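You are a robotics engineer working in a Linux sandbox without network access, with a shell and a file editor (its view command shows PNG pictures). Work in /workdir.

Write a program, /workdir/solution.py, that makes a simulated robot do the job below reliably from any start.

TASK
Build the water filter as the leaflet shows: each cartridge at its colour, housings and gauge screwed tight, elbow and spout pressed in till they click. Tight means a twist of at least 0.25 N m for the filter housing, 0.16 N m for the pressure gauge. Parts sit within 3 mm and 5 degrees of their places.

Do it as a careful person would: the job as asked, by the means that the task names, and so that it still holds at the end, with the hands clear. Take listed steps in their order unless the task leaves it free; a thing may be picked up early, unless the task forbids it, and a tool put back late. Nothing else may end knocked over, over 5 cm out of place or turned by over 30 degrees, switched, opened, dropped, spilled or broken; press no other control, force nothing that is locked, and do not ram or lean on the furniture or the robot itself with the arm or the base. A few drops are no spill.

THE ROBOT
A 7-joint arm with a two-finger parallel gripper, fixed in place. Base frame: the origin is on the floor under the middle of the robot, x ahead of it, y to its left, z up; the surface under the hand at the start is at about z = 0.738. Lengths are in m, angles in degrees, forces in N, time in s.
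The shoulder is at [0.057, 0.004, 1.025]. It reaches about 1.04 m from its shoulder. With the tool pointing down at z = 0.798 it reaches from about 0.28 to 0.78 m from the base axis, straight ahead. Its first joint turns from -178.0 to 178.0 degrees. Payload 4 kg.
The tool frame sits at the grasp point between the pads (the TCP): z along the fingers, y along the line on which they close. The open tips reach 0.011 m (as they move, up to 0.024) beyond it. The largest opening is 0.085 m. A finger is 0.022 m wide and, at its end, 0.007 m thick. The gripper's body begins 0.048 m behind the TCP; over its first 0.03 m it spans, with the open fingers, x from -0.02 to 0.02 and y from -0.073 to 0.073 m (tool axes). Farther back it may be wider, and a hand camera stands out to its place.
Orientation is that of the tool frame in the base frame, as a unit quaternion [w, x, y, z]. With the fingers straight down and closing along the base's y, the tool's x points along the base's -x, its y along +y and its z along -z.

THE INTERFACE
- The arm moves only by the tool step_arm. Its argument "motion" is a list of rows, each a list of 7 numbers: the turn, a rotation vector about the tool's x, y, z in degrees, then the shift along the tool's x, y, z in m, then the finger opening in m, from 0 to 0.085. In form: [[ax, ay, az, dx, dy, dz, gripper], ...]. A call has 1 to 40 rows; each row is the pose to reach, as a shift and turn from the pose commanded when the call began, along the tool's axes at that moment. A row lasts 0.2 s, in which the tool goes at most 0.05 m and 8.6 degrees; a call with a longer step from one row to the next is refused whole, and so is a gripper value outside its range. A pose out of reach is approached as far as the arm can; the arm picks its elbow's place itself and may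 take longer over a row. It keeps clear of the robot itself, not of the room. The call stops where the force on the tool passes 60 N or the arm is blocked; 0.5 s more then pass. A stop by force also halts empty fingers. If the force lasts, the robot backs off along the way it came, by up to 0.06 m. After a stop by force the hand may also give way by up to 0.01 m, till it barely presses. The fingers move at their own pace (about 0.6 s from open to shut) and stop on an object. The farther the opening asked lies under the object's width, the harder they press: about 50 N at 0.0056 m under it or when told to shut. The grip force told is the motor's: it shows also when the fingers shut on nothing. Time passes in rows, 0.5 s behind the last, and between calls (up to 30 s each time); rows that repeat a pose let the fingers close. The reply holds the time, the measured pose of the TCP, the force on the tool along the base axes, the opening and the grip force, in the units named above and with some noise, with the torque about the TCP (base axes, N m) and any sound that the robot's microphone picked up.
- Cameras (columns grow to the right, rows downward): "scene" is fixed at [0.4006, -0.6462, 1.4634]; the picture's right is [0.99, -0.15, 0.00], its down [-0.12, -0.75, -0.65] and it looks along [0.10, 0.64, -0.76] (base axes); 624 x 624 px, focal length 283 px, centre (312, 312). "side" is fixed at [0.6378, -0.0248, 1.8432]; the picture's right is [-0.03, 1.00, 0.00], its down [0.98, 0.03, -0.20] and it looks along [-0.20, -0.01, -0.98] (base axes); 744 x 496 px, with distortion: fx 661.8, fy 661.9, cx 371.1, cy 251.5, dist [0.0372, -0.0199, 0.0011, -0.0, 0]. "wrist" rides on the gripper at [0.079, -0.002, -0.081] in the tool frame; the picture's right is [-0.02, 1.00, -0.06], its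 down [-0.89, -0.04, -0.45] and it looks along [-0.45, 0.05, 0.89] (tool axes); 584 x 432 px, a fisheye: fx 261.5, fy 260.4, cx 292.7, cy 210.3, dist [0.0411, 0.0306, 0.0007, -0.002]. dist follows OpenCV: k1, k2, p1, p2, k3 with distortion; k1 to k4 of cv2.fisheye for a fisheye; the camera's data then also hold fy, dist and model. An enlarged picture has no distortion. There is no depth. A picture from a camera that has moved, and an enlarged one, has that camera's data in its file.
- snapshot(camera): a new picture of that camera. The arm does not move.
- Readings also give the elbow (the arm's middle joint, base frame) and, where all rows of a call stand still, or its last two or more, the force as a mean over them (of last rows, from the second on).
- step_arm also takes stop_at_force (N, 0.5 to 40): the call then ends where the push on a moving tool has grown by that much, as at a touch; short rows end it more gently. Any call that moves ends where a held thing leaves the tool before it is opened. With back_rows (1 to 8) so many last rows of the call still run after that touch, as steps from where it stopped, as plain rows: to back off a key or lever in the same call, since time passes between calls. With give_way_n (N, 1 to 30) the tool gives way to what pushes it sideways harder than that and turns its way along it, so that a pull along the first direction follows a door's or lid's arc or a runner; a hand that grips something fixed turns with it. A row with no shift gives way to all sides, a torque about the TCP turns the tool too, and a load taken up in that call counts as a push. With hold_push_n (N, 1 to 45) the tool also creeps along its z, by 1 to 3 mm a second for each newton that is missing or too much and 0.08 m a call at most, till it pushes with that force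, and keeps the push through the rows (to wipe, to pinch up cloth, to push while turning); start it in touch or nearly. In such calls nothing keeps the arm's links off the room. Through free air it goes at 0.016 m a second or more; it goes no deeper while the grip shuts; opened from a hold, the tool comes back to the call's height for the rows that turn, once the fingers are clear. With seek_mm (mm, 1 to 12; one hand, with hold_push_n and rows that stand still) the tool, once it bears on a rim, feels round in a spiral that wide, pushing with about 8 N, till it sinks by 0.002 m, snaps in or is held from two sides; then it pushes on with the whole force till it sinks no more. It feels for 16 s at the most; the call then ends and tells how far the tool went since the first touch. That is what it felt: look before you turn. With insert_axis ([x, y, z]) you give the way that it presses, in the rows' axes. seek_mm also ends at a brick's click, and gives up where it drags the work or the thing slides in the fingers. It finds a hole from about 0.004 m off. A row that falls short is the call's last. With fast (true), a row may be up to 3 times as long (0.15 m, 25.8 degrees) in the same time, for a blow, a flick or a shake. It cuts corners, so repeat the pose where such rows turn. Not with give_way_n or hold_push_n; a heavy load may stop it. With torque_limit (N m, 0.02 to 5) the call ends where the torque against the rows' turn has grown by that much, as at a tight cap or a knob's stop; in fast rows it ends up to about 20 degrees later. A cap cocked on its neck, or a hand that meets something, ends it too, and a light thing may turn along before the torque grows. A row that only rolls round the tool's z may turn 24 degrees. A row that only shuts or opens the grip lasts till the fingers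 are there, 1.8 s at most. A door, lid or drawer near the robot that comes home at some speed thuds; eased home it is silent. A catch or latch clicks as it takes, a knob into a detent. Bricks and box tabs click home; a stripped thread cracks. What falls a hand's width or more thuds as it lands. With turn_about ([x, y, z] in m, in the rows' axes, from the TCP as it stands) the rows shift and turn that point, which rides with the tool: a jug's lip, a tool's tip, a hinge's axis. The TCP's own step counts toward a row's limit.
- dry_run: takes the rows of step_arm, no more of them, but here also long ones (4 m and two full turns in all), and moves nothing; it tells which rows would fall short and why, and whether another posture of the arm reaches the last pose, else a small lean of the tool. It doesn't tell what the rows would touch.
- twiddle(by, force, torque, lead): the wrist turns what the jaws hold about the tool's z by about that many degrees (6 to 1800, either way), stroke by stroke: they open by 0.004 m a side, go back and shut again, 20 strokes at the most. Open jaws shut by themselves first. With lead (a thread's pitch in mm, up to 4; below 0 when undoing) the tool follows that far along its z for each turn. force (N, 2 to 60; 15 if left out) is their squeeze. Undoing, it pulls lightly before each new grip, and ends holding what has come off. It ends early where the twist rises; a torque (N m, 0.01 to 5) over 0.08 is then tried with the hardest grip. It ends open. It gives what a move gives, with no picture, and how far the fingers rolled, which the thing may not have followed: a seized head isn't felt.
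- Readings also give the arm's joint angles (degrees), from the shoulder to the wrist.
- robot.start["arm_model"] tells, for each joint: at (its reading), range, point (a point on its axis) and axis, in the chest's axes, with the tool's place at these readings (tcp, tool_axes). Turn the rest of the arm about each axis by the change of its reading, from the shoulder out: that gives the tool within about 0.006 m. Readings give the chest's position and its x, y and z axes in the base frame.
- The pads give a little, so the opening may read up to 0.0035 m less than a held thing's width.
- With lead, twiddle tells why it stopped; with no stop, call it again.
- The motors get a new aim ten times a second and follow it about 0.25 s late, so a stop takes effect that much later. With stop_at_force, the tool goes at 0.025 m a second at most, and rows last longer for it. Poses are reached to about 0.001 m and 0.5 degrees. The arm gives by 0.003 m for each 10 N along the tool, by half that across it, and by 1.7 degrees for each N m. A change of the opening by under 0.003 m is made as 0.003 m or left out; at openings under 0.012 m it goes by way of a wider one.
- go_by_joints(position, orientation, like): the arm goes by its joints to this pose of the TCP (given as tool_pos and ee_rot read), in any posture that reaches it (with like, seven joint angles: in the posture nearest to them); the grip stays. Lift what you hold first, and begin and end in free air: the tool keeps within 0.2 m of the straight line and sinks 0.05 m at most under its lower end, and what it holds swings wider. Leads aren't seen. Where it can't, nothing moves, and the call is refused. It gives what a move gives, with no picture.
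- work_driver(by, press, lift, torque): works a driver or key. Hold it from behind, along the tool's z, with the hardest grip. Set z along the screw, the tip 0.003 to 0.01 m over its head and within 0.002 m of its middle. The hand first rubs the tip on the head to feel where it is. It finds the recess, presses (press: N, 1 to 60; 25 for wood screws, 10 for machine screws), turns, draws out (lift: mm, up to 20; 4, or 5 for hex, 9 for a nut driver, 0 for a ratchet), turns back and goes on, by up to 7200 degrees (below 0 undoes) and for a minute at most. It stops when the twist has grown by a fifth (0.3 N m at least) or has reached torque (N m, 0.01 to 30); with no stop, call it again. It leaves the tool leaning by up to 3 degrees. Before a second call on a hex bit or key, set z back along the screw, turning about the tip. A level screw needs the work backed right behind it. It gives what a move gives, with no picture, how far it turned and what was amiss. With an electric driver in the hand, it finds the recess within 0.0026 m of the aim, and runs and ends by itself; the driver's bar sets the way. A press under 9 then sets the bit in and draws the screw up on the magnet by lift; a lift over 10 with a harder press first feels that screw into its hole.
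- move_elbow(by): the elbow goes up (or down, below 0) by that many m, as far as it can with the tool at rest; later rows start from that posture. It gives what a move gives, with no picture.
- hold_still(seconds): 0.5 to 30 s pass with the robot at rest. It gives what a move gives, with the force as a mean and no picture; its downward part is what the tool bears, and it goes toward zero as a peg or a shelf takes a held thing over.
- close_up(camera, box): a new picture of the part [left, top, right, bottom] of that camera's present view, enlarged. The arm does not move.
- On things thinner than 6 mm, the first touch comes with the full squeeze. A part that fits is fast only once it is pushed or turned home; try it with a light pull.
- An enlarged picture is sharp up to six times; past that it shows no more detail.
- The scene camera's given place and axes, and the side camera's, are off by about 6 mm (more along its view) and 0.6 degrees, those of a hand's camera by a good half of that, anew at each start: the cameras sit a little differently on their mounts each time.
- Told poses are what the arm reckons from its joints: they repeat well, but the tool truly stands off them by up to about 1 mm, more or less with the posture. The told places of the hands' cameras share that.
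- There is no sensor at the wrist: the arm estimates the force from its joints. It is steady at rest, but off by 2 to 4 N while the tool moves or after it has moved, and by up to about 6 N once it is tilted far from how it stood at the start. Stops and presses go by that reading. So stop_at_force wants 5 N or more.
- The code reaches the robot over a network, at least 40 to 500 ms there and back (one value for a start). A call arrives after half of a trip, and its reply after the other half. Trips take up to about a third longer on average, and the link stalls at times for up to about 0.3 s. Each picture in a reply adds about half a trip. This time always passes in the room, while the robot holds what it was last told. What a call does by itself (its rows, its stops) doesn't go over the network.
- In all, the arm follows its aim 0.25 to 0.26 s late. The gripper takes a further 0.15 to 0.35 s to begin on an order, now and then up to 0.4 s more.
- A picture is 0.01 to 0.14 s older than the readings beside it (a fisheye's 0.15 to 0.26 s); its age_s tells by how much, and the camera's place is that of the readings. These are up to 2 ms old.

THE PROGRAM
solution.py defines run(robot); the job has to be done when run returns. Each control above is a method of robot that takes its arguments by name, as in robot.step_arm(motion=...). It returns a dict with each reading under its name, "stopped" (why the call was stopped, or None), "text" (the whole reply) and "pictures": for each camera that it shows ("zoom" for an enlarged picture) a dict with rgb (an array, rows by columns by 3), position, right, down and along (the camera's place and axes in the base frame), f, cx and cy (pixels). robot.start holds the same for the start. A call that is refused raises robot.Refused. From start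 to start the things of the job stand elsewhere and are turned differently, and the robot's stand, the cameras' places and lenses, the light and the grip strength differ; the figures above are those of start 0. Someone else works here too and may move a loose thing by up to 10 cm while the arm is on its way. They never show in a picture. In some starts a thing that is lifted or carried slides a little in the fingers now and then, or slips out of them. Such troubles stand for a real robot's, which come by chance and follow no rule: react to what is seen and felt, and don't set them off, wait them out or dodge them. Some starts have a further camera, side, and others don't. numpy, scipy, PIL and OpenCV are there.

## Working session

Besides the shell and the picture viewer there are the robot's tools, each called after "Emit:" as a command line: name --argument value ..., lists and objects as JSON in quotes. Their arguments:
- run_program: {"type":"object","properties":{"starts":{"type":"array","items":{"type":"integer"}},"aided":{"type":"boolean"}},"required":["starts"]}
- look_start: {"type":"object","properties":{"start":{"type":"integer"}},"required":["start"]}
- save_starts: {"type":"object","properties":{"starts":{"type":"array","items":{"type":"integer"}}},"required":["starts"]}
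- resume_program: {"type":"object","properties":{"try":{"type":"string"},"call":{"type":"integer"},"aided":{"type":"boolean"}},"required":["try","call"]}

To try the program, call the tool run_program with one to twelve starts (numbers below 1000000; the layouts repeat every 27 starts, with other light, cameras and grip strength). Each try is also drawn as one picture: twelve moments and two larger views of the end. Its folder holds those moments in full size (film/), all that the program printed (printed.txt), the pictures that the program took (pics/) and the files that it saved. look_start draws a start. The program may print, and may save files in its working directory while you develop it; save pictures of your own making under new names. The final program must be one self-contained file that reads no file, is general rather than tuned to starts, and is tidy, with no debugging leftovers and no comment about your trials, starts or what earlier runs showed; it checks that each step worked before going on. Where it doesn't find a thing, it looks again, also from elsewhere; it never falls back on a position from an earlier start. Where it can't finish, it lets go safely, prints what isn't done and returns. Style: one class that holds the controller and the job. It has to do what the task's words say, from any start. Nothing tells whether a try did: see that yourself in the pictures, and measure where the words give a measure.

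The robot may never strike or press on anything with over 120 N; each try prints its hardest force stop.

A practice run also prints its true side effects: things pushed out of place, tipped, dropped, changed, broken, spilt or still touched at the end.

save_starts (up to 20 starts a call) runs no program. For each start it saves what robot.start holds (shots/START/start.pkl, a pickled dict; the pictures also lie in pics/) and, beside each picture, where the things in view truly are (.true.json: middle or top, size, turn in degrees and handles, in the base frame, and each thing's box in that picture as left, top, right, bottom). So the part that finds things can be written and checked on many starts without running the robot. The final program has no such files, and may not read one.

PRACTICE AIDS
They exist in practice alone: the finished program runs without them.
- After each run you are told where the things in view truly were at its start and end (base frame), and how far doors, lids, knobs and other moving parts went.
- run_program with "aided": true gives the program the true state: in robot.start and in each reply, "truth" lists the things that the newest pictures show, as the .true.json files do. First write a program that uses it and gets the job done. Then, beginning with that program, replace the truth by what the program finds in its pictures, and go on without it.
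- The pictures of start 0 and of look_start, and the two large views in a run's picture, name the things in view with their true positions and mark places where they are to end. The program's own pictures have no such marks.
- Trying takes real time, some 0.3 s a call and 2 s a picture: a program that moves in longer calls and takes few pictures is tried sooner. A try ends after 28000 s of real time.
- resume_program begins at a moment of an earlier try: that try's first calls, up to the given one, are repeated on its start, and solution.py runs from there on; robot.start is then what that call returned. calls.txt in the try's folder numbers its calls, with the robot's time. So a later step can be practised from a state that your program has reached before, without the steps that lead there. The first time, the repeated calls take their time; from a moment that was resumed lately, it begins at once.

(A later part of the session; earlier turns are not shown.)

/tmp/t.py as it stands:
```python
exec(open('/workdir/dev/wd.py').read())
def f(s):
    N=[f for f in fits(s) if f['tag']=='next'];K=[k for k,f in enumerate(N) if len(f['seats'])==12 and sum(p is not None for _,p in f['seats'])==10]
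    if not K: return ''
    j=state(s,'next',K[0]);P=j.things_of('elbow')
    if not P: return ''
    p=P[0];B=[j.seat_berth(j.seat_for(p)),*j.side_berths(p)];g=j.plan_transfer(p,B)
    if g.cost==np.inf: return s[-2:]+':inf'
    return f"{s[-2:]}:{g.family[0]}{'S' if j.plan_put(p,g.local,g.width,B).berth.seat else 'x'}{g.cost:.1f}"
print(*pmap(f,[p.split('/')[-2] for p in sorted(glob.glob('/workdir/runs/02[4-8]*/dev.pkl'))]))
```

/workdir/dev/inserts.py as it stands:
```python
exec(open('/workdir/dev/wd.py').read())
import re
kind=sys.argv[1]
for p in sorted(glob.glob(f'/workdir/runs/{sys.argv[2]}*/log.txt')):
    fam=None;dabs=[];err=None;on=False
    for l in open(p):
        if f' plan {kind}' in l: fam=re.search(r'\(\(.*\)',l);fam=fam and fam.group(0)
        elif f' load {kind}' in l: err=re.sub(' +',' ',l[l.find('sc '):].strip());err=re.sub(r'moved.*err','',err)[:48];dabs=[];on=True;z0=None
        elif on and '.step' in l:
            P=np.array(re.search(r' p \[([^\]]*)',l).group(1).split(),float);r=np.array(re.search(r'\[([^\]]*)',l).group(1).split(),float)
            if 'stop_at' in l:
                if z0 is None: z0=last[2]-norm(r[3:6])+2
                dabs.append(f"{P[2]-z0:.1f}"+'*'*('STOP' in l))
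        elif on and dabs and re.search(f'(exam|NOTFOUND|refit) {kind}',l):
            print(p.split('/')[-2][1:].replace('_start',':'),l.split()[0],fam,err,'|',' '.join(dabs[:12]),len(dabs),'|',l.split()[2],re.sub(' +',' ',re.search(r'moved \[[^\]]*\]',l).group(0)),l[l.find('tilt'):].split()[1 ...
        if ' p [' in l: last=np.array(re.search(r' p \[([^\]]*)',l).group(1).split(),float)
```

Emit:
run_program --starts '[1015,60,50,28,43,46]' --aided true

```text
start 1015: the program ran to its end; ended at 801 s after 460 calls; force stops 0; side effects: wf housing0 on the floor; wf elbow is still touched; picture: runs/035_start1015/film.png
truly, at the start (base frame, m): filter base middle [0.597, 0.096, 0.76], turned -9.0 degrees; sealing ring middle [0.508, 0.355, 0.75], turned 50.0 degrees; white cartridge middle [0.459, 0.433, 0.78], turned -3.0 degrees; sealing ring middle [0.59, 0.319, 0.75], turned 61.0 degrees; black cartridge middle [0.702, 0.472, 0.78], turned 110.0 degrees; sealing ring middle [0.673, 0.283, 0.75], turned -97.0 degrees; orange cartridge middle [0.533, 0.428, 0.78], turned -102.0 degrees; filter housing middle [0.424, -0.078, 0.759], turned -55.0 degrees; filter housing middle [0.557, -0.067, 0.759], turned 66.0 degrees; filter housing middle [0.704, -0.249, 0.759], turned 43.0 degrees; pressure gauge middle [0.464, -0.336, 0.751], turned -144.0 degrees; inlet elbow middle [0.356, -0.281, 0.739], turned 6.0 degrees; swan-neck spout middle [0.563, -0.302, 0.816], turned -15.0 degrees; seal rest middle [0.59, 0.319, 0.74], turned -114.0 degrees
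truly, at the end (base frame, m): filter base middle [0.556, 0.038, 0.76], turned -21.0 degrees; sealing ring middle [0.508, 0.355, 0.75], turned 50.0 degrees; white cartridge middle [0.459, 0.433, 0.78], turned -3.0 degrees; sealing ring middle [0.59, 0.319, 0.75], turned 61.0 degrees; black cartridge middle [0.702, 0.472, 0.78], turned 110.0 degrees; sealing ring middle [0.673, 0.283, 0.75], turned -97.0 degrees; orange cartridge middle [0.533, 0.428, 0.78], turned -102.0 degrees; filter housing middle [0.355, -0.229, 0.019], turned -121.0 degrees; filter housing middle [0.411, -0.108, 0.759], turned -156.0 degrees; filter housing middle [0.704, -0.249, 0.759], turned 43.0 degrees; pressure gauge middle [0.496, 0.015, 0.789], turned 133.0 degrees; inlet elbow middle [0.68, 0.221, 0.77], turned -71.0 degrees; swan-neck spout middle [0.562, -0.303, 0.815], turned -15.0 degrees; seal rest middle [0.59, 0.319, 0.74], turned -114.0 degrees; leaflet middle [0.888, 0.088, 0.865], turned -98.0 degrees; plastic jug middle [1.025, 0.473, 0.807], turned -158.0 degrees
The gauge is tight at 0.65 N m.
Setback: the elbow slipped out of the fingers
Setback: the elbow slipped out of the fingers
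Setback: the elbow isn't where it was seen
Setback: the elbow can't be put down as it is held
enough

start 60: the program ran to its end; ended at 978 s after 602 calls; force stops 0; side effects: none; picture: runs/035_start60/film.png
truly, at the start (base frame, m): filter base middle [0.635, 0.146, 0.773], turned 116.0 degrees; sealing ring middle [0.507, 0.395, 0.761], turned 68.0 degrees; white cartridge middle [0.542, 0.46, 0.794], turned 46.0 degrees; sealing ring middle [0.598, 0.39, 0.761], turned -93.0 degrees; black cartridge middle [0.621, -0.086, 0.794], turned 43.0 degrees; sealing ring middle [0.689, 0.379, 0.761], turned -69.0 degrees; orange cartridge middle [0.398, 0.422, 0.794], turned -164.0 degrees; filter housing middle [0.498, -0.08, 0.771], turned 155.0 degrees; filter housing middle [0.682, 0.478, 0.81], turned -58.0 degrees; filter housing middle [0.767, -0.069, 0.771], turned 65.0 degrees; pressure gauge middle [0.697, -0.284, 0.763], turned 13.0 degrees; inlet elbow middle [0.564, -0.239, 0.75], turned -76.0 degrees; swan-neck spout middle [0.706, -0.194, 0.833], turned 10.0 degrees; seal rest middle [0.601, 0.388, 0.751], turned -95.0 degrees
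truly, at the end (base frame, m): filter base middle [0.769, 0.064, 0.8], turned 116.0 degrees; sealing ring middle [0.507, 0.395, 0.761], turned 68.0 degrees; white cartridge middle [0.542, 0.46, 0.794], turned 46.0 degrees; sealing ring middle [0.598, 0.39, 0.761], turned -93.0 degrees; black cartridge middle [0.631, -0.116, 0.794], turned 48.0 degrees; sealing ring middle [0.689, 0.379, 0.761], turned -69.0 degrees; orange cartridge middle [0.398, 0.422, 0.794], turned -164.0 degrees; filter housing middle [0.498, -0.08, 0.771], turned 155.0 degrees; filter housing middle [0.682, 0.478, 0.81], turned -58.0 degrees; filter housing middle [0.814, -0.1, 0.771], turned -33.0 degrees; pressure gauge middle [0.831, 0.044, 0.84], turned 169.0 degrees; inlet elbow middle [0.546, -0.027, 0.75], turned 98.0 degrees; swan-neck spout middle [0.708, -0.195, 0.832], turned 8.0 degrees; fitting block middle [0.615, -0.176, 0.756], turned -81.0 degrees
The gauge is tight at 0.64 N m.
Setback: the elbow can't be put down as it is held
Setback: the elbow can't be put down as it is held
Setback: the base isn't in sight
Setback: the base isn't in sight
enough

start 50: the program ran to its end; ended at 864 s after 523 calls; force stops 0; side effects: wf base is still touched; picture: runs/035_start50/film.png
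truly, at the start (base frame, m): filter base middle [0.528, 0.054, 0.766], turned -89.0 degrees; sealing ring middle [0.541, 0.269, 0.752], turned -49.0 degrees; white cartridge middle [0.471, 0.35, 0.787], turned 85.0 degrees; sealing ring middle [0.628, 0.277, 0.752], turned 92.0 degrees; black cartridge middle [0.782, 0.246, 0.787], turned 70.0 degrees; sealing ring middle [0.715, 0.286, 0.752], turned -88.0 degrees; orange cartridge middle [0.618, 0.391, 0.787], turned 174.0 degrees; filter housing middle [0.436, -0.211, 0.764], turned -170.0 degrees; filter housing middle [0.589, -0.205, 0.803], turned -62.0 degrees; filter housing middle [0.699, -0.136, 0.764], turned -153.0 degrees; pressure gauge middle [0.631, -0.313, 0.77], turned 85.0 degrees; inlet elbow middle [0.555, -0.382, 0.742], turned 92.0 degrees; swan-neck spout middle [0.722, -0.343, 0.826], turned 1.0 degrees; seal rest middle [0.627, 0.279, 0.742], turned -84.0 degrees
truly, at the end (base frame, m): filter base middle [0.547, 0.075, 0.766], turned -100.0 degrees; sealing ring middle [0.63, -1.248, 0.738], turned 46.0 degrees; white cartridge middle [0.47, 0.37, 0.787], turned 77.0 degrees; sealing ring middle [0.617, 0.322, 0.748], turned 67.0 degrees; black cartridge middle [0.782, 0.246, 0.787], turned 70.0 degrees; sealing ring middle [0.694, 0.284, 0.745], turned -179.0 degrees; orange cartridge middle [0.628, 0.474, 0.754], turned 146.0 degrees; filter housing middle [0.437, -0.224, 0.764], turned -83.0 degrees; filter housing middle [0.526, -0.172, 0.764], turned -163.0 degrees; filter housing middle [0.726, -0.2, 0.764], turned -66.0 degrees; pressure gauge middle [0.509, 0.135, 0.797], turned -73.0 degrees; inlet elbow middle [0.525, 0.228, 0.797], turned -100.0 degrees; swan-neck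 spout middle [0.722, -0.346, 0.825], turned 1.0 degrees; seal rest middle [0.616, 0.355, 0.742], turned -133.0 degrees
The gauge is tight at 0.72 N m.
Setback: the elbow can't be put down as it is held
Setback: the fingers missed the elbow
Setback: the fingers missed the elbow
Setback: the elbow can't be put down as it is held
enough

start 28: the program ran to its end; ended at 976 s after 524 calls; force stops 0; side effects: wf base is still touched; picture: runs/035_start28/film.png
truly, at the start (base frame, m): filter base middle [0.535, 0.103, 0.77], turned 28.0 degrees; sealing ring middle [0.339, 0.303, 0.758], turned 102.0 degrees; white cartridge middle [0.478, 0.562, 0.792], turned -19.0 degrees; sealing ring middle [0.431, 0.322, 0.758], turned 101.0 degrees; black cartridge middle [0.385, 0.474, 0.792], turned -91.0 degrees; sealing ring middle [0.528, 0.34, 0.758], turned 102.0 degrees; orange cartridge middle [0.393, 0.414, 0.792], turned 167.0 degrees; filter housing middle [0.375, -0.147, 0.768], turned -166.0 degrees; filter housing middle [0.509, -0.099, 0.768], turned -111.0 degrees; filter housing middle [0.675, -0.095, 0.768], turned 160.0 degrees; pressure gauge middle [0.562, -0.361, 0.76], turned -114.0 degrees; inlet elbow middle [0.482, -0.261, 0.747], turned -113.0 degrees; swan-neck spout middle [0.682, -0.305, 0.83], turned -12.0 degrees; seal rest middle [0.431, 0.322, 0.748], turned -79.0 degrees
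truly, at the end (base frame, m): filter base middle [0.535, 0.104, 0.77], turned 28.0 degrees; sealing ring middle [0.339, 0.303, 0.758], turned 102.0 degrees; white cartridge middle [0.478, 0.562, 0.792], turned -19.0 degrees; sealing ring middle [0.431, 0.322, 0.758], turned 101.0 degrees; black cartridge middle [0.385, 0.474, 0.792], turned -91.0 degrees; sealing ring middle [0.528, 0.34, 0.758], turned 102.0 degrees; orange cartridge middle [0.393, 0.414, 0.792], turned 167.0 degrees; filter housing middle [0.383, -0.222, 0.768], turned -79.0 degrees; filter housing middle [0.474, -0.051, 0.768], turned -64.0 degrees; filter housing middle [0.718, -0.049, 0.768], turned -88.0 degrees; pressure gauge middle [0.511, 0.038, 0.802], turned 35.0 degrees; inlet elbow middle [0.448, 0.007, 0.802], turned -137.0 degrees; swan-neck spout middle [0.681, -0.307, 0.829], turned -12.0 degrees; fitting block middle [0.601, -0.256, 0.753], turned -102.0 degrees; seal rest middle [0.431, 0.322, 0.748], turned -79.0 degrees
Setback: the fingers met something on their way to the gauge
The gauge is tight at 0.59 N m.
Setback: the fingers missed the elbow
Setback: the fingers missed the elbow
Setback: the fingers missed the elbow
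enough

start 43: the program ran to its end; ended at 964 s after 509 calls; force stops 0; side effects: none; picture: runs/035_start43/film.png
truly, at the start (base frame, m): filter base middle [0.597, 0.096, 0.76], turned -9.0 degrees; sealing ring middle [0.508, 0.355, 0.75], turned 50.0 degrees; white cartridge middle [0.459, 0.433, 0.78], turned -3.0 degrees; sealing ring middle [0.59, 0.319, 0.75], turned 61.0 degrees; black cartridge middle [0.702, 0.472, 0.78], turned 110.0 degrees; sealing ring middle [0.673, 0.283, 0.75], turned -97.0 degrees; orange cartridge middle [0.533, 0.428, 0.78], turned -102.0 degrees; filter housing middle [0.424, -0.078, 0.759], turned -55.0 degrees; filter housing middle [0.557, -0.067, 0.759], turned 66.0 degrees; filter housing middle [0.704, -0.249, 0.759], turned 43.0 degrees; pressure gauge middle [0.464, -0.336, 0.751], turned -144.0 degrees; inlet elbow middle [0.356, -0.281, 0.739], turned 6.0 degrees; swan-neck spout middle [0.563, -0.302, 0.816], turned -15.0 degrees; seal rest middle [0.59, 0.319, 0.74], turned -114.0 degrees
truly, at the end (base frame, m): filter base middle [0.566, 0.1, 0.76], turned 2.0 degrees; sealing ring middle [0.508, 0.355, 0.75], turned 50.0 degrees; white cartridge middle [0.459, 0.433, 0.78], turned -3.0 degrees; sealing ring middle [0.59, 0.319, 0.75], turned 61.0 degrees; black cartridge middle [0.702, 0.472, 0.78], turned 110.0 degrees; sealing ring middle [0.673, 0.283, 0.75], turned -97.0 degrees; orange cartridge middle [0.533, 0.428, 0.78], turned -102.0 degrees; filter housing middle [0.424, -0.078, 0.759], turned -55.0 degrees; filter housing middle [0.557, -0.067, 0.759], turned 66.0 degrees; filter housing middle [0.704, -0.249, 0.759], turned 43.0 degrees; pressure gauge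 middle [0.519, 0.055, 0.789], turned 154.0 degrees; inlet elbow middle [0.542, 0.014, 0.739], turned -128.0 degrees; swan-neck spout middle [0.563, -0.302, 0.816], turned -15.0 degrees; fitting block middle [0.493, -0.249, 0.744], turned -107.0 degrees; seal rest middle [0.59, 0.319, 0.74], turned -114.0 degrees; leaflet middle [0.888, 0.088, 0.865], turned -98.0 degrees
The gauge is tight at 0.55 N m.
Setback: the fingers missed the elbow
Setback: the elbow slipped out of the fingers
Setback: the elbow slipped out of the fingers
Setback: the elbow isn't where it was seen
stop

start 46: the program ran to its end; ended at 331 s after 161 calls; force stops 0; side effects: none; picture: runs/035_start46/film.png
truly, at the start (base frame, m): filter base middle [0.555, 0.169, 0.768], turned -170.0 degrees; sealing ring middle [0.467, 0.332, 0.758], turned 93.0 degrees; white cartridge middle [0.657, 0.421, 0.788], turned 78.0 degrees; sealing ring middle [0.567, 0.338, 0.758], turned 96.0 degrees; black cartridge middle [0.574, 0.454, 0.788], turned -110.0 degrees; sealing ring middle [0.66, 0.343, 0.758], turned 93.0 degrees; orange cartridge middle [0.374, 0.33, 0.788], turned -117.0 degrees; filter housing middle [0.41, -0.057, 0.766], turned 19.0 degrees; filter housing middle [0.573, -0.004, 0.766], turned 166.0 degrees; filter housing middle [0.711, -0.061, 0.766], turned -19.0 degrees; pressure gauge middle [0.537, -0.279, 0.758], turned -55.0 degrees; inlet elbow middle [0.408, -0.257, 0.746], turned 19.0 degrees; swan-neck spout middle [0.655, -0.249, 0.824], turned -17.0 degrees; fitting block middle [0.585, -0.197, 0.752], turned -107.0 degrees
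truly, at the end (base frame, m): filter base middle [0.555, 0.169, 0.768], turned -170.0 degrees; sealing ring middle [0.467, 0.332, 0.758], turned 93.0 degrees; white cartridge middle [0.657, 0.421, 0.788], turned 78.0 degrees; sealing ring middle [0.567, 0.338, 0.758], turned 96.0 degrees; black cartridge middle [0.574, 0.454, 0.788], turned -110.0 degrees; sealing ring middle [0.66, 0.343, 0.758], turned 93.0 degrees; orange cartridge middle [0.374, 0.33, 0.788], turned -117.0 degrees; filter housing middle [0.41, -0.057, 0.766], turned 19.0 degrees; filter housing middle [0.573, -0.004, 0.766], turned 166.0 degrees; filter housing middle [0.711, -0.061, 0.766], turned -19.0 degrees; pressure gauge middle [0.595, 0.22, 0.797], turned -172.0 degrees; inlet elbow middle [0.677, 0.242, 0.798], turned -132.0 degrees; swan-neck spout middle [0.655, -0.249, 0.824], turned -17.0 degrees; leaflet middle [0.867, 0.212, 0.872], turned -94.0 degrees; seal rest middle [0.563, 0.338, 0.747], turned -87.0 degrees
The gauge is tight at 0.68 N m.
stop
```

```bash
cd /workdir; ./py dev/inserts.py elbow 035; grep -n -i "snap\|CYCLE\|Setback\|SETBACK" runs/035_start{1015,60,50,28,43,46}/log.txt | cut -c9-150
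```

```text
35:1015 342.6 ((5, 180), 45) sc 0.82  [-0.3 -0.3 0.6] tilt 0.1/0 yaw -14.4/-1 | -2.6 1 | exam moved [-0.1 -6.3 -3.6] 0.2/0
35:1015 496.6 ((6, 180), 60) sc 0.73  [-0.1 -0.5 0.6] tilt 0.3/0 yaw 23.6/23. | -1.2 1 | exam moved [ 3.8 -4.5 -4.0] 0.3/0
35:1015 668.8 ((7, 0), 75) sc 0.78  [-0.6 0.7 -0.1] tilt 0.2/0 yaw 17.8/17. | -0.7 1 | NOTFOUND moved [0.0 0.0 0.0] 0.2/90
35:28 570.4 ((25, 0), 90) sc 0.77  [-1.0 -0.0 -3.8] tilt 91.3/93 yaw -100. | -20.1 1 | exam moved [ 2.5 9.9 -0.9] 89.7/90
35:28 649.3 ((6, 180), 60) sc 0.85  [ 0.1 0.4 -0.4] tilt 0.6/1 yaw 172.3/17 | 3.1* 4.6* 2.9* 0.2* 4 | exam moved [-2.9 8.8 -3.8] 0.2/0
35:43 403.6 ((5, 0), 45) sc 0.72  [ 0.3 -0.9 0.4] tilt 0.1/1 yaw 14.7/14. | 2.7* 4.7* 4.7* 4.0* 3.0* -0.9 6 | exam moved [ 2.6 -4.0 -3.6] 0.5/0
35:43 859.4 ((7, 0), 75) sc 0.82  [ 0.4 -0.9 1.8] tilt 0.3/2 yaw 25.8/25. | 6.7* 6.8* 7.0* 5.8* 5.8* 6.8* 6.7* 6.9* 7.0* 6.6* 6.7* 5.0* 13 | NOTFOUND moved [0.0 0.0 0.0] 0.3/90
35:46 330.7 ((5, 180), 45) sc 0.78  [ 1.1 -1.1 0.8] tilt 0.4/1 yaw -176.8/- | 0.5 1 | exam moved [-4.4 8.1 -3.2] 0.2/0
35:50 335.3 ((17, 180), 90) sc 0.92  [-0.3 0.7 -0.9] tilt 90.2/90 yaw -79.8/ | 0.4 1 | exam moved [ 0.0 0.5 -0.4] 89.6/90
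35:50 465.4 ((6, 180), 60) sc 0.81  [-0.2 0.1 -1.0] tilt 0.3/1 yaw 24.8/24. | 0.8* 1 | exam moved [ 4.4 -5.2 -3.6] 0.6/0
35:50 729.8 ((5, 180), 45) sc 0.87  [ 0.6 0.2 -1.1] tilt 0.4/2 yaw 111.8/11 | 1.4 1 | exam moved [0.1 0.1 2.0] 0.2/0
35:50 846.4 ((2, 0), 0) sc 0.76  [ 0.0 1.5 -0.2] tilt 0.3/2 yaw -100.4/- | -1.5 1 | exam moved [-0.1 -0.1 -3.1] 0.2/0
35:60 403.3 ((7, 0), 75) sc 0.77  [-0.4 -0.1 0.2] tilt 2.1/4 yaw 140.3/14 | 30.6* 31.3* 29.9* 30.4* 31.3* 29.5* 29.7* 27.3* 31.0* 26.6* 27.9* 23.1* 21 | exam moved [-6.9 -3.7 -4.5] 0.4/0
35:60 506.1 ((6, 0), 60) sc 0.81  [1.5 0.1 0.1] tilt 0.2/6 yaw -143.4/-14 | 8.9* 8.9* 9.2* 9.0* 9.0* 8.9* 8.6* 0.1 8 | exam moved [-4.7 1.8 1.4] 0.1/0
35:60 649.7 ((3, 0), 15) sc 0.72  [ 0.3 -0.2 0.4] tilt 0.3/0 yaw 127.2/12 | 9.2* 10.4* 10.3* 9.6* -1.0 5 | exam moved [-0.8 0.1 -3.9] 0.2/0
_start1015/log.txt:100: 294.8 CYCLE 1
_start1015/log.txt:134: 367.0 SETBACK RuntimeError: the elbow slipped out of the fingers < f mount_next put hover travel swing note
_start1015/log.txt:153: 445.8 CYCLE 2
_start1015/log.txt:189: 520.2 SETBACK RuntimeError: the elbow slipped out of the fingers < f mount_next put hover travel swing note
_start1015/log.txt:209: 612.5 CYCLE 3
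_start1015/log.txt:241: 668.8 SETBACK RuntimeError: the elbow isn't where it was seen < f mount_next put examine examine
_start1015/log.txt:261: 758.4 CYCLE 4
_start1015/log.txt:282: 789.6 SETBACK RuntimeError: the elbow can't be put down as it is held < f mount_next put hover
_start1015/log.txt:293: 800.8 SETBACK RuntimeError: the elbow can't be put down as it is held < f put hover
_start60/log.txt:104: 298.7 CYCLE 1
_start60/log.txt:185: 444.9 SETBACK RuntimeError: the elbow can't be put down as it is held < f mount_next put hover
_start60/log.txt:232: 591.3 CYCLE 2
_start60/log.txt:274: 674.1 SETBACK RuntimeError: the elbow can't be put down as it is held < f mount_next put hover
_start60/log.txt:383: 861.6 SETBACK RuntimeError: the base isn't in sight < f put find_base
_start60/log.txt:399: 921.8 SETBACK RuntimeError: the base isn't in sight < f survey find_base
_start60/log.txt:410: 978.0 SETBACK RuntimeError: the base isn't in sight < f survey find_base
_start50/log.txt:97: 275.0 CYCLE 1
_start50/log.txt:119: 310.2 SETBACK RuntimeError: the elbow can't be put down as it is held < f mount_next put hover
_start50/log.txt:152: 418.0 CYCLE 2
_start50/log.txt:186: 485.8 SETBACK RuntimeError: the fingers missed the elbow < f mount_next take shut_on
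_start50/log.txt:214: 586.1 SETBACK RuntimeError: the fingers missed the elbow < f mount_next take shut_on
_start50/log.txt:247: 699.8 SETBACK RuntimeError: the elbow can't be put down as it is held < f mount_next put hover
_start50/log.txt:277: 805.2 CYCLE 3
_start50/log.txt:307: 864.2 SETBACK RuntimeError: the fingers missed the elbow < f mount_next take shut_on
_start28/log.txt:68: 231.7 SETBACK RuntimeError: the fingers met something on their way to the gauge < f mount_next mount_next mount_next take
_start28/log.txt:163: 521.1 CYCLE 1
_start28/log.txt:189: 570.4 CYCLE 2
_start28/log.txt:233: 666.8 SETBACK RuntimeError: the fingers missed the elbow < f mount_next take shut_on
_start28/log.txt:262: 767.1 SETBACK RuntimeError: the fingers missed the elbow < f mount_next take shut_on
_start28/log.txt:290: 872.1 SETBACK RuntimeError: the fingers missed the elbow < f mount_next take shut_on
_start28/log.txt:319: 976.4 SETBACK RuntimeError: the fingers missed the elbow < f mount_next take shut_on
_start43/log.txt:109: 322.5 CYCLE 1
_start43/log.txt:158: 424.8 SETBACK RuntimeError: the fingers missed the elbow < f mount_next take shut_on
_start43/log.txt:189: 543.6 SETBACK RuntimeError: the elbow slipped out of the fingers < f mount_next put hover travel swing note
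_start43/log.txt:219: 662.3 SETBACK RuntimeError: the elbow slipped out of the fingers < f mount_next put hover travel swing note
_start43/log.txt:239: 761.5 CYCLE 2
_start43/log.txt:295: 859.4 SETBACK RuntimeError: the elbow isn't where it was seen < f mount_next put examine examine
_start43/log.txt:315: 964.0 CYCLE 3
_start46/log.txt:93: 269.6 CYCLE 1
```

```bash
cd /workdir && sed -n 112,134p runs/035_start1015/log.txt | cut -c1-190; echo ....; sed -n 228,241p runs/035_start1015/log.txt | cut -c1-190; echo ...; sed -n 262,293p runs/035_start1015/log.txt | grep -v "hold\|close_up" | cut -c1-190
```

```text
 324.5     .go_b [29 55 -1 77 26 87 25]  p [474.4  86.7 835.5] F [-1.3 -2.2 -1.0] Tz 0.37 g 17.3   
 325.5   #15 refit base sc 0.67 moved [0.9 0.5 0.1] [0.0 0.0 0.0] err [-0.4  0.4  1.3] tilt 0.1/0 yaw -8.6/-9.0
 326.9   #16 load elbow sc 0.82 moved [-0.0 -0.2  0.4] [0.1 0.0 0.0] err [-0.3 -0.3  0.6] tilt 0.1/0 yaw -14.4/-16.0
 327.8     .step [-0.0 -0.1 -0.0  0.9  0.6 -0.5  0.0]  p [475.1  87.8 835.8] F [-0.2 -1.5 -0.8] Tz 0.32 g 17.3   
 330.5     .step [-0.0  0.0 -0.0 21.0 -0.2 20.9  0.0] {'stop_at_force': 8} p [474.9  87.4 805.6] F [-0.4  0.2 -1.6] Tz 0.42 g 17.3   
 331.2     .step [-0.0  0.0 -0.0 -0.3  0.0 -0.3  0.0]  p [474.9  87.3 805.6] F [-0.6 -0.1 -1.5] Tz 0.42 g 17.3   
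 332.2     .step [ 0.0  0.0  0.0  0.0  0.0  0.0 27.3]  p [474.9  87.3 805.7] F [-0.4 -0.1 -1.6] Tz 0.41 g 27.5   
 333.8     .step [ -0.0  -0.0   0.0  31.8  -0.3 -31.9  27.3]  p [492.6 128.7 806.3] F [-0.2 -1.1 -1.7] Tz 0.25 g 27.5   
 336.4     .go_b [12 21  1 95  0 71  0]  p [443.4  75.0 972.5] F [ 0.1  1.3 -0.4] Tz -0.03 g 27.5   
 341.5     .go_b [-32  23   0 112 -35  66  61]  p [407.0 -28.2 931.9] F [-0.1  1.2 -1.3] Tz -0.27 g 27.5   
 342.6   #17 exam elbow sc 0.93 moved [-0.1 -6.3 -3.6] [-0.3  0.1 33.1] err [-0.9  0.1  0.6] tilt 0.2/0 yaw 18.7/19.0
 342.6  plan elbow 42 10.4 ((5, 180), 45) 3.1s
 348.9     .step [ 0.0  0.0  0.0  0.0  0.0  0.0 30.9]  p [407.0 -28.1 931.8] F [0.3 1.3 0.6] Tz -0.15 g 30.7   
 353.5     .go_b [42 41 -1 98 40 71 35]  p [456.5 119.3 877.8] F [-0.1 -0.7 -2.5] Tz 0.17 g 30.7   
 354.5     .go_b [43 47  0 99 42 66 30]  p [456.3 119.0 828.3] F [-0.4 -1.5 -1.1] Tz 0.31 g 30.7   
 355.6   #19 refit elbow sc 0.80 moved [ 0.5  0.5 -0.3] [-0.0  0.0  0.1] err [-0.4  0.6  0.3] tilt 0.2/0 yaw 18.8/19.0
 356.4     .step [-0.0 -0.0 -0.1  0.5  0.6  5.0 30.9]  p [457.5 115.7 824.7] F [-0.1 -0.5  0.3] Tz 0.37 g 30.7   
 359.6     .step [-0.0  0.0  0.0 -0.0 -0.0 40.0 30.9] {'stop_at_force': 8} p [464.3  87.9 795.9] F [ 0.0  0.7 -0.6] Tz 0.13 g 30.7   
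 360.7     .step [0.0 0.0 0.0 0.0 0.0 0.0 0.0]  p [464.4  88.0 795.9] F [-0.2  0.3 -0.6] Tz 0.26 g 20.5   
 362.3     .step [  0.0   0.3  -0.0 -25.0  -0.1 -24.3   0.0]  p [464.5  88.2 831.1] F [ -0.5   0.0 -10.9] Tz 0.33 g 20.5   
 363.4   #20 load elbow sc 0.61 moved [ 1.1 -1.0  0.2] [0.9 5.9 4.5] err [-0.3 -0.9  1.0] tilt 6.4/7 yaw 23.2/19.0
 367.0     .go_b [38 42 -1 98 41 70 40]  p [474.2  91.4 872.1] F [ -3.5  -1.6 -10.2] Tz 0.45 g 18.2  STOP the held thing left the tool; the commanded pose is now the  
 367.0 SETBACK RuntimeError: the elbow slipped out of the fingers < f mount_next put hover travel swing note
....
 645.3     .step [-0.1 -0.1  0.1 -0.8 -0.5 -0.8  0.0]  p [421.7  58.8 828.7] F [-0.4 -3.8  0.4] Tz 0.45 g 17.3   
 648.2     .step [ -0.0   0.0   0.0 -29.8   0.2   8.5   0.0] {'stop_at_force': 8} p [421.9  59.2 799.0] F [-1.6 -1.2  1.8] Tz 0.5 g 17.3   
 649.0     .step [-0.0  0.0  0.0  1.6 -0.0 -0.5  0.0]  p [421.9  59.2 799.1] F [-1.2 -1.3  0.4] Tz 0.47 g 17.3   
 650.1     .step [ 0.0  0.0  0.0  0.0  0.0  0.0 27.3]  p [422.1  59.1 800.0] F [-1.2 -0.1 -1.2] Tz 0.47 g 27.5   
 651.7     .step [ -0.0  -0.0   0.0 -12.4   0.1 -43.3  27.3]  p [413.4 103.7 799.9] F [-0.3 -1.3 -1.8] Tz 0.41 g 27.5   
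 653.1     .go_b [  51   55    0   95 -134  -94   19]  p [413.4 102.6 899.2] F [-0.7 -2.0  0.0] Tz 0.3 g 27.5   
 655.3     .go_b [  44   48    0   97 -111  -65   16]  p [586.9 149.5 878.4] F [-0.3 -1.9 -2.1] Tz 0.34 g 27.5   
 657.5     .go_b [ 35  41  -1  98 -88 -37  13]  p [690.4 234.6 913.6] F [ 0.7 -0.4  0.2] Tz -0.09 g 27.5   
 661.7     .go_b [ 16  24   0 102 -30  31   4]  p [566.5 242.6 953.1] F [ 1.8  0.1 -0.3] Tz 0.11 g 27.5   
 664.3     .go_b [  7  15   0 104   0  68   0]  p [399.1  39.8 971.9] F [ 1.4  2.2 -0.9] Tz 0.0 g 27.5   
 667.7     .go_b [ 34  44   0  74  17  98 -28]  p [431.8 141.8 938.5] F [-0.2 -1.8 -0.8] Tz 0.24 g 27.5   
 668.8  ODD elbow [414.0  38.2 793.9] 0.04 4s
 668.8   #37 NOTFOUND elbow sc 0.06 moved [0.0 0.0 0.0] [-0.0 -0.0  0.0] err [-35.0 -44.8  21.9] tilt 0.2/90 yaw 17.8/-115.0
 668.8 SETBACK RuntimeError: the elbow isn't where it was seen < f mount_next put examine examine
...
 758.4  plan elbow 45 10.8 ((21, 180), 90) 0.9s
 760.6     .step [ 0.0  0.0  0.0  0.0  0.0  0.0 57.0]  p [436.2 159.3 934.6] F [-1.0 -1.2 -0.8] Tz 0.19 g 57.0   
 765.5     .go_b [  8  28  -1 115   0  35  55]  p [442.8  72.0 834.2] F [ 1.1  0.9 -0.3] Tz 0.04 g 57.0   
 766.6   #41 refit elbow sc 0.85 moved [-0.0 -0.1 -0.0] [ 0.0  0.2 -0.0] err [-1.4  0.3  0.3] tilt 90.1/90 yaw -115.1/-115.0
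 767.5     .step [-0.0  0.0 -0.2 -0.1  0.1  5.0 57.0]  p [442.5  72.0 829.4] F [ 2.1 -1.1 -0.4] Tz 0.11 g 57.0   
 770.6     .step [-0.0  0.0 -0.0  0.0  0.0 40.0 57.0] {'stop_at_force': 8} p [443.1  73.1 789.3] F [-2.0  0.5 -0.2] Tz 0.25 g 57.0   
 772.5     .step [0.0 0.0 0.0 0.0 0.0 0.0 0.0]  p [443.1  73.1 789.3] F [-2.0  0.4  0.1] Tz 0.25 g 43.2   
 774.0     .step [  0.1   0.1  -0.1   1.1   0.4 -35.0   0.0]  p [443.8  73.6 824.8] F [-0.4 -0.2 -0.1] Tz 0.12 g 43.2   
 775.1   #42 load elbow sc 0.90 moved [0.0 0.1 0.5] [ 0.1 -0.3 -0.0] err [-0.5  0.7  0.8] tilt 90.0/90 yaw -115.2/-115.0
 776.6     .go_b [  9  23   0 112  -1  43  56]  p [444.7  72.9 874.8] F [ 0.0  0.2 -0.1] Tz -0.01 g 43.2   
 780.1     .go_b [18 61  0 51  0 66 91]  p [684.2 209.2 786.8] F [0.9 0.7 0.0] Tz -0.11 g 43.2   
 781.2   #43 load elbow sc 0.92 moved [-0.3  0.0 -0.3] [0.2 0.3 0.2] err [-1.0 -0.3  0.9] tilt 90.1/90 yaw -70.2/-71.0
 782.2     .go_b [18 61  0 51  0 66 91]  p [684.2 209.1 787.0] F [ 1.9  0.6 -0.9] Tz -0.04 g 43.2   
 783.3   #44 load elbow sc 0.92 moved [ 0.1 -0.2 -0.1] [-0.0 -0.1  0.2] err [-0.8 -0.4  0.9] tilt 90.1/90 yaw -70.8/-71.0
 784.3     .go_b [18 61  0 51  0 66 91]  p [684.2 209.2 787.0] F [ 1.7  0.6 -0.9] Tz -0.04 g 43.2   
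 785.3   #45 load elbow sc 0.91 moved [-0.0 -0.0 -0.1] [-0.0 -0.0  0.1] err [-0.8 -0.4  0.8] tilt 90.0/90 yaw -70.8/-71.0
 786.3     .go_b [18 62  0 51  0 67 91]  p [684.3 209.0 787.1] F [-0.2  0.9  1.3] Tz -0.03 g 43.2   
 787.4   #46 load elbow sc 0.92 moved [-0.3  0.0 -0.1] [0.0 0.1 0.1] err [-1.3 -0.5  0.8] tilt 89.8/89 yaw -70.2/-71.0
 788.5     .go_b [18 62  0 51  0 67 91]  p [684.2 209.1 787.0] F [-0.1  1.1  1.3] Tz -0.04 g 43.2   
 789.6   #47 load elbow sc 0.92 moved [-0.0 -0.0 -0.1] [-0.0 -0.1  0.1] err [-1.3 -0.5  0.7] tilt 89.8/89 yaw -70.2/-71.0
 789.6 SETBACK RuntimeError: the elbow can't be put down as it is held < f mount_next put hover
 791.6     .go_b [18 62  0 50  0 67 91]  p [684.7 209.5 787.0] F [-0.2 -0.8 -0.2] Tz 0.01 g 43.2   
 792.7   #48 load elbow sc 0.92 moved [ 0.4 -0.0 -0.4] [-0.1 -0.1  0.1] err [-0.5 -0.1 -0.3] tilt 89.7/89 yaw -70.3/-71.0
 793.6     .go_b [17 61  0 51  0 66 91]  p [684.5 209.2 787.4] F [ 1.6 -0.4 -0.5] Tz -0.04 g 43.2   
 794.7   #49 load elbow sc 0.91 moved [ 0.2 -0.2  0.1] [-0.0 -0.0  0.2] err [-0.4 -0.3 -0.3] tilt 90.1/90 yaw -70.4/-71.0
 795.7     .go_b [17 62  0 51  0 66 91]  p [684.5 209.4 787.3] F [ 1.4  0.0 -0.6] Tz -0.03 g 43.2   
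 796.7   #50 load elbow sc 0.91 moved [ 0.0 -0.0 -0.1] [-0.0  0.1  0.1] err [-0.3 -0.3 -0.3] tilt 90.0/90 yaw -70.3/-71.0
 797.7     .go_b [17 62  0 51  0 66 91]  p [684.5 209.4 787.4] F [ 1.7 -0.3 -0.5] Tz -0.03 g 43.2   
 798.8   #51 load elbow sc 0.92 moved [-0.0 -0.0 -0.0] [-0.0  0.0  0.1] err [-0.3 -0.3 -0.3] tilt 90.0/90 yaw -70.3/-71.0
 799.7     .go_b [17 62  0 51  0 67 92]  p [683.8 209.9 787.2] F [ 2.9 -0.9  1.0] Tz 0.01 g 43.2   
 800.8   #52 load elbow sc 0.92 moved [-0.1 -0.6  0.0] [0.0 0.1 0.3] err [-0.3 -1.1 -0.1] tilt 89.7/89 yaw -70.1/-71.0
 800.8 SETBACK RuntimeError: the elbow can't be put down as it is held < f put hover
```

```bash
cd /workdir && sed -n 104,130p runs/035_start60/log.txt | cut -c1-200; echo ...; sed -n 165,186p runs/035_start60/log.txt | cut -c1-180; ./py /tmp/t.py
```

```text
 298.7 CYCLE 1
 298.7  plan elbow 45 4.5 ((7, 0), 75) 1.9s
 302.6     .step [ 0.0  0.0  0.0  0.0  0.0  0.0 32.2]  p [ 462.0 -221.3  895.6] F [-0.2  0.8  0.9] Tz 0.11 g 32.8   
 311.9     .go_b [ -32   41    1   93  -20   35 -117]  p [ 556.9 -252.5  813.0] F [-0.2  0.2 -1.9] Tz 0.11 g 32.8   
 313.1   #13 refit elbow sc 0.88 moved [ 0.3 -0.3 -0.0] [-0.0 -0.1 -0.0] err [-0.5  0.2 -0.7] tilt 89.6/90 yaw -76.2/-76.0
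 314.5     .step [ 0.0  0.0  0.1 -0.1 -0.3  5.1 32.2]  p [ 557.9 -252.0  807.4] F [-0.1  1.6 -0.4] Tz 0.21 g 32.8   
 317.7     .step [-0.0 -0.0  0.0  0.0  0.0 40.0 32.2] {'stop_at_force': 8} p [ 568.0 -249.6  768.5] F [ 0.8 -1.2 -0.4] Tz 0.08 g 32.8   
 319.2     .step [0.0 0.0 0.0 0.0 0.0 0.0 0.0]  p [ 568.0 -249.6  768.5] F [ 0.7 -0.6 -0.5] Tz 0.04 g 18.5   
 320.9     .step [  0.1  -0.1   0.2  -9.1   0.4 -33.3   0.0]  p [ 568.3 -249.0  803.5] F [ 0.7  0.9 -1.6] Tz 0.0 g 18.5   
 322.1   #14 load elbow sc 0.90 moved [-0.1 -0.0  0.5] [-0.3  0.1 -0.2] err [-0.1  0.3 -1.0] tilt 89.4/90 yaw -76.3/-76.0
 328.4     .go_b [-23  42   0  98  41 -27 -65]  p [ 769.7 -219.2  944.6] F [ 1.1  0.0 -2.1] Tz 0.08 g 18.5   
 331.4     .go_b [-21  41  -1 101  76 -59 -37]  p [ 722.7   36.9 1006.8] F [ 0.9 -0.5 -0.5] Tz 0.1 g 18.5   
 333.3     .go_b [-21  61  -1 100  67 -65 -17]  p [722.8  36.5 846.3] F [ 2.5  0.2 -1.6] Tz 0.25 g 18.5   
 334.5   #15 refit base sc 0.75 moved [-0.2  0.0  0.1] [ 0.0 -0.0 -0.0] err [-0.4  0.3  0.6] tilt 0.1/0 yaw 116.2/116.0
 336.0   #16 load elbow sc 0.77 moved [0.4 0.6 0.4] [1.7 1.1 0.7] err [-0.4 -0.1  0.2] tilt 2.1/4 yaw 140.3/142.0
 337.2     .step [ 0.3  1.6  1.3 -0.8 -0.1 -0.5  0.0]  p [722.8  36.2 846.6] F [ 0.6  0.9 -0.6] Tz 0.06 g 18.5   
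 338.6     .step [ -0.0   0.0   0.0 -33.6   0.9   8.2   0.0] {'stop_at_force': 8} p [722.6  36.3 844.6] F [-0.6  0.5  2.3] Tz -0.31 g 18.5  STOP stopped in row 3: the force on the tool changed by as m
 339.4     .step [ 0.2  0.7  0.4  3.0  1.1 -0.5  0.0]  p [723.5  34.8 846.9] F [-0.2 -0.9 -0.2] Tz 0.12 g 18.5   
 341.0     .step [ -0.0   0.0  -0.0 -35.1   0.9   8.6   0.0] {'stop_at_force': 8} p [724.1  34.6 845.3] F [1.8 1.8 1.4] Tz -0.04 g 18.5  STOP stopped in row 4: the force on the tool changed by as much
 341.9     .step [ 0.1  0.3 -0.2  3.0 -2.7 -0.2  0.0]  p [721.2  37.8 846.8] F [1.6 2.1 0.8] Tz 0.07 g 18.5   
 343.3     .step [ -0.0  -0.8  -0.1 -34.2   2.7   8.5   0.0] {'stop_at_force': 8} p [722.9  37.6 843.9] F [0.2 0.8 1.6] Tz -0.06 g 18.5  STOP stopped in row 4: the force on the tool changed by as much
 344.1     .step [ 0.2  0.3  0.2  2.5 -0.6 -2.3  0.0]  p [720.4  36.8 846.5] F [ 1.5 -1.2  0.0] Tz 0.27 g 18.5   
 345.5     .step [  0.0   0.0  -0.0 -34.4   0.9   8.4   0.0] {'stop_at_force': 8} p [720.6  36.5 844.4] F [0.7 1.0 0.0] Tz -0.14 g 18.5  STOP stopped in row 3: the force on the tool changed by as much
 346.4     .step [-0.3  0.2  0.0  2.8  0.6 -1.3  0.0]  p [720.0  35.7 846.9] F [ 1.3  0.4 -2.0] Tz -0.03 g 18.5   
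 347.6     .step [  0.0  -0.8  -0.5 -34.4   1.7   8.3   0.0] {'stop_at_force': 8} p [720.8  36.2 845.3] F [2.0 1.5 1.3] Tz -0.08 g 18.5  STOP stopped in row 3: the force on the tool changed by as much
 348.5     .step [ 0.4 -0.5 -0.2  2.8  1.7 -1.5  0.0]  p [721.3  33.8 848.1] F [ 1.0 -1.5 -1.2] Tz 0.14 g 18.5   
 350.2     .step [ -0.0   0.0   0.0 -35.8   1.0   8.8   0.0] {'stop_at_force': 8} p [721.5  34.2 843.5] F [ 2.1 -0.2  1.2] Tz 0.18 g 18.5  STOP stopped in row 5: the force on the tool changed by as mu
...
 399.8     .go_b [ -9  37   0  78 -17  53  14]  p [664.7 -16.9 922.6] F [1.0 0.4 1.5] Tz -0.03 g 28.8   
 402.1     .go_b [-22  51   0  55 -35  81  29]  p [687.7 -54.6 949.7] F [ 1.4 -0.6  1.0] Tz 0.11 g 28.8   
 403.3   #17 exam elbow sc 0.91 moved [-6.9 -3.7 -4.5] [  1.1   0.3 -33.3] err [-0.0 -0.0  0.4] tilt 0.4/0 yaw 107.1/107.0
 403.3  plan elbow 42 11.2 ((6, 0), 60) 2.6s
 409.8     .step [ 0.0  0.0  0.0  0.0  0.0  0.0 32.2]  p [687.7 -54.4 949.8] F [0.8 0.3 1.2] Tz 0.01 g 31.9   
 413.7     .go_b [ -8  42   0  89 -19  22  16]  p [714.9 -62.1 851.5] F [ 0.7 -1.8 -0.1] Tz 0.15 g 31.9   
 417.5     .go_b [  3  33  -1 123   0 -36   0]  p [678.2  44.1 930.0] F [ 0.2 -1.7 -1.7] Tz 0.21 g 31.9   
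 419.2     .go_b [  3  49   0 124   0 -53   0]  p [678.7  43.9 829.9] F [ 1.7  0.6 -1.0] Tz 0.45 g 31.9   
 420.4   #19 refit elbow sc 0.91 moved [-0.2 -0.3  0.1] [0.0 0.0 0.2] err [-0.2 -0.3  0.5] tilt 0.4/0 yaw 107.2/107.0
 421.6     .step [ 0.1  0.0 -0.1 -0.1  0.5  4.8 32.2]  p [683.2  43.4 827.3] F [ 1.6  0.2 -0.8] Tz 0.24 g 31.9   
 424.8     .step [-0.0 -0.0 -0.0  0.0  0.0 40.0 32.2] {'stop_at_force': 8} p [717.0  46.3 806.6] F [ 1.6  0.7 -1.5] Tz 0.06 g 31.9   
 426.1     .step [0.0 0.0 0.0 0.0 0.0 0.0 0.0]  p [717.1  45.9 806.9] F [ 2.0  0.5 -1.2] Tz 0.3 g 22.1   
 427.8     .step [ -0.0  -0.3  -0.1  30.1   0.0 -17.6   0.0]  p [714.1  48.6 838.1] F [ -2.1   2.1 -12.6] Tz 0.41 g 22.1   
 429.0   #20 load elbow sc 0.76 moved [-1.9  0.5  1.0] [-6.7  2.2  0.1] err [-0.9  0.1  0.2] tilt 5.7/6 yaw 108.1/107.0
 431.7     .go_b [  3  40   0 117   1 -36   1]  p [712.7  46.2 888.8] F [  0.1   0.7 -13.1] Tz 0.35 g 22.5   
 431.7    REFUSED go_by_joints it found no way there; nothing moved [  -7.6   48.8   -0.0   82.6  -22.0   12.6 -159.1]
 435.5     .go_b [ -1  43  -1 104  -8 -18 -52]  p [751.5 -15.5 864.3] F [ 2.0 -0.1 -1.4] Tz 0.32 g 18.5   
 442.1     .go_b [  -7   48    1   82  -25   13 -155]  p [795.0 -71.8 848.0] F [ 2.0  0.7 -0.3] Tz 0.06 g 18.5   
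 443.8     .go_b [  -8   52    0   82  -39    8 -141]  p [805.4 -75.8 821.4] F [ 6.9 -2.1 20.8] Tz -0.07 g 18.9   
 444.9   #21 load elbow sc 0.76 moved [ 0.9  1.2 -3.2] [-19.9  13.2  11.6] err [-0.2  1.7  0.5] tilt 69.3/67 yaw -80.1/-85.0
 444.9 SETBACK RuntimeError: the elbow can't be put down as it is held < f mount_next put hover
 449.8     .go_b [  -7   43    2   78  -21   20 -161]  p [805.1 -77.0 921.3] F [ 0.5  0.0 -1.3] Tz -0.03 g 18.9   
27:8S4.9 34:5S3.9 42:5S3.8 43:5S3.5 44:31S8.2 47:7S4.9    59:5S3.3 60:8x10.1   65:5S3.7 68:7S6.3 31:6S4.1 36:6S4.0 39:6S4.1 45:5S3.8 46:6S4.3 48:5S3.5 49:5S4.5 50:17x10.0 28:25x10.4 29:5S4.2 35:6S3.8 37:7S4.0 48:5S3.6 51:5S3.0 52:6S4.2 53:6S4.4 54:8S4.9 60:8x9.8 63:6S4.1 66:6S4.1 
```

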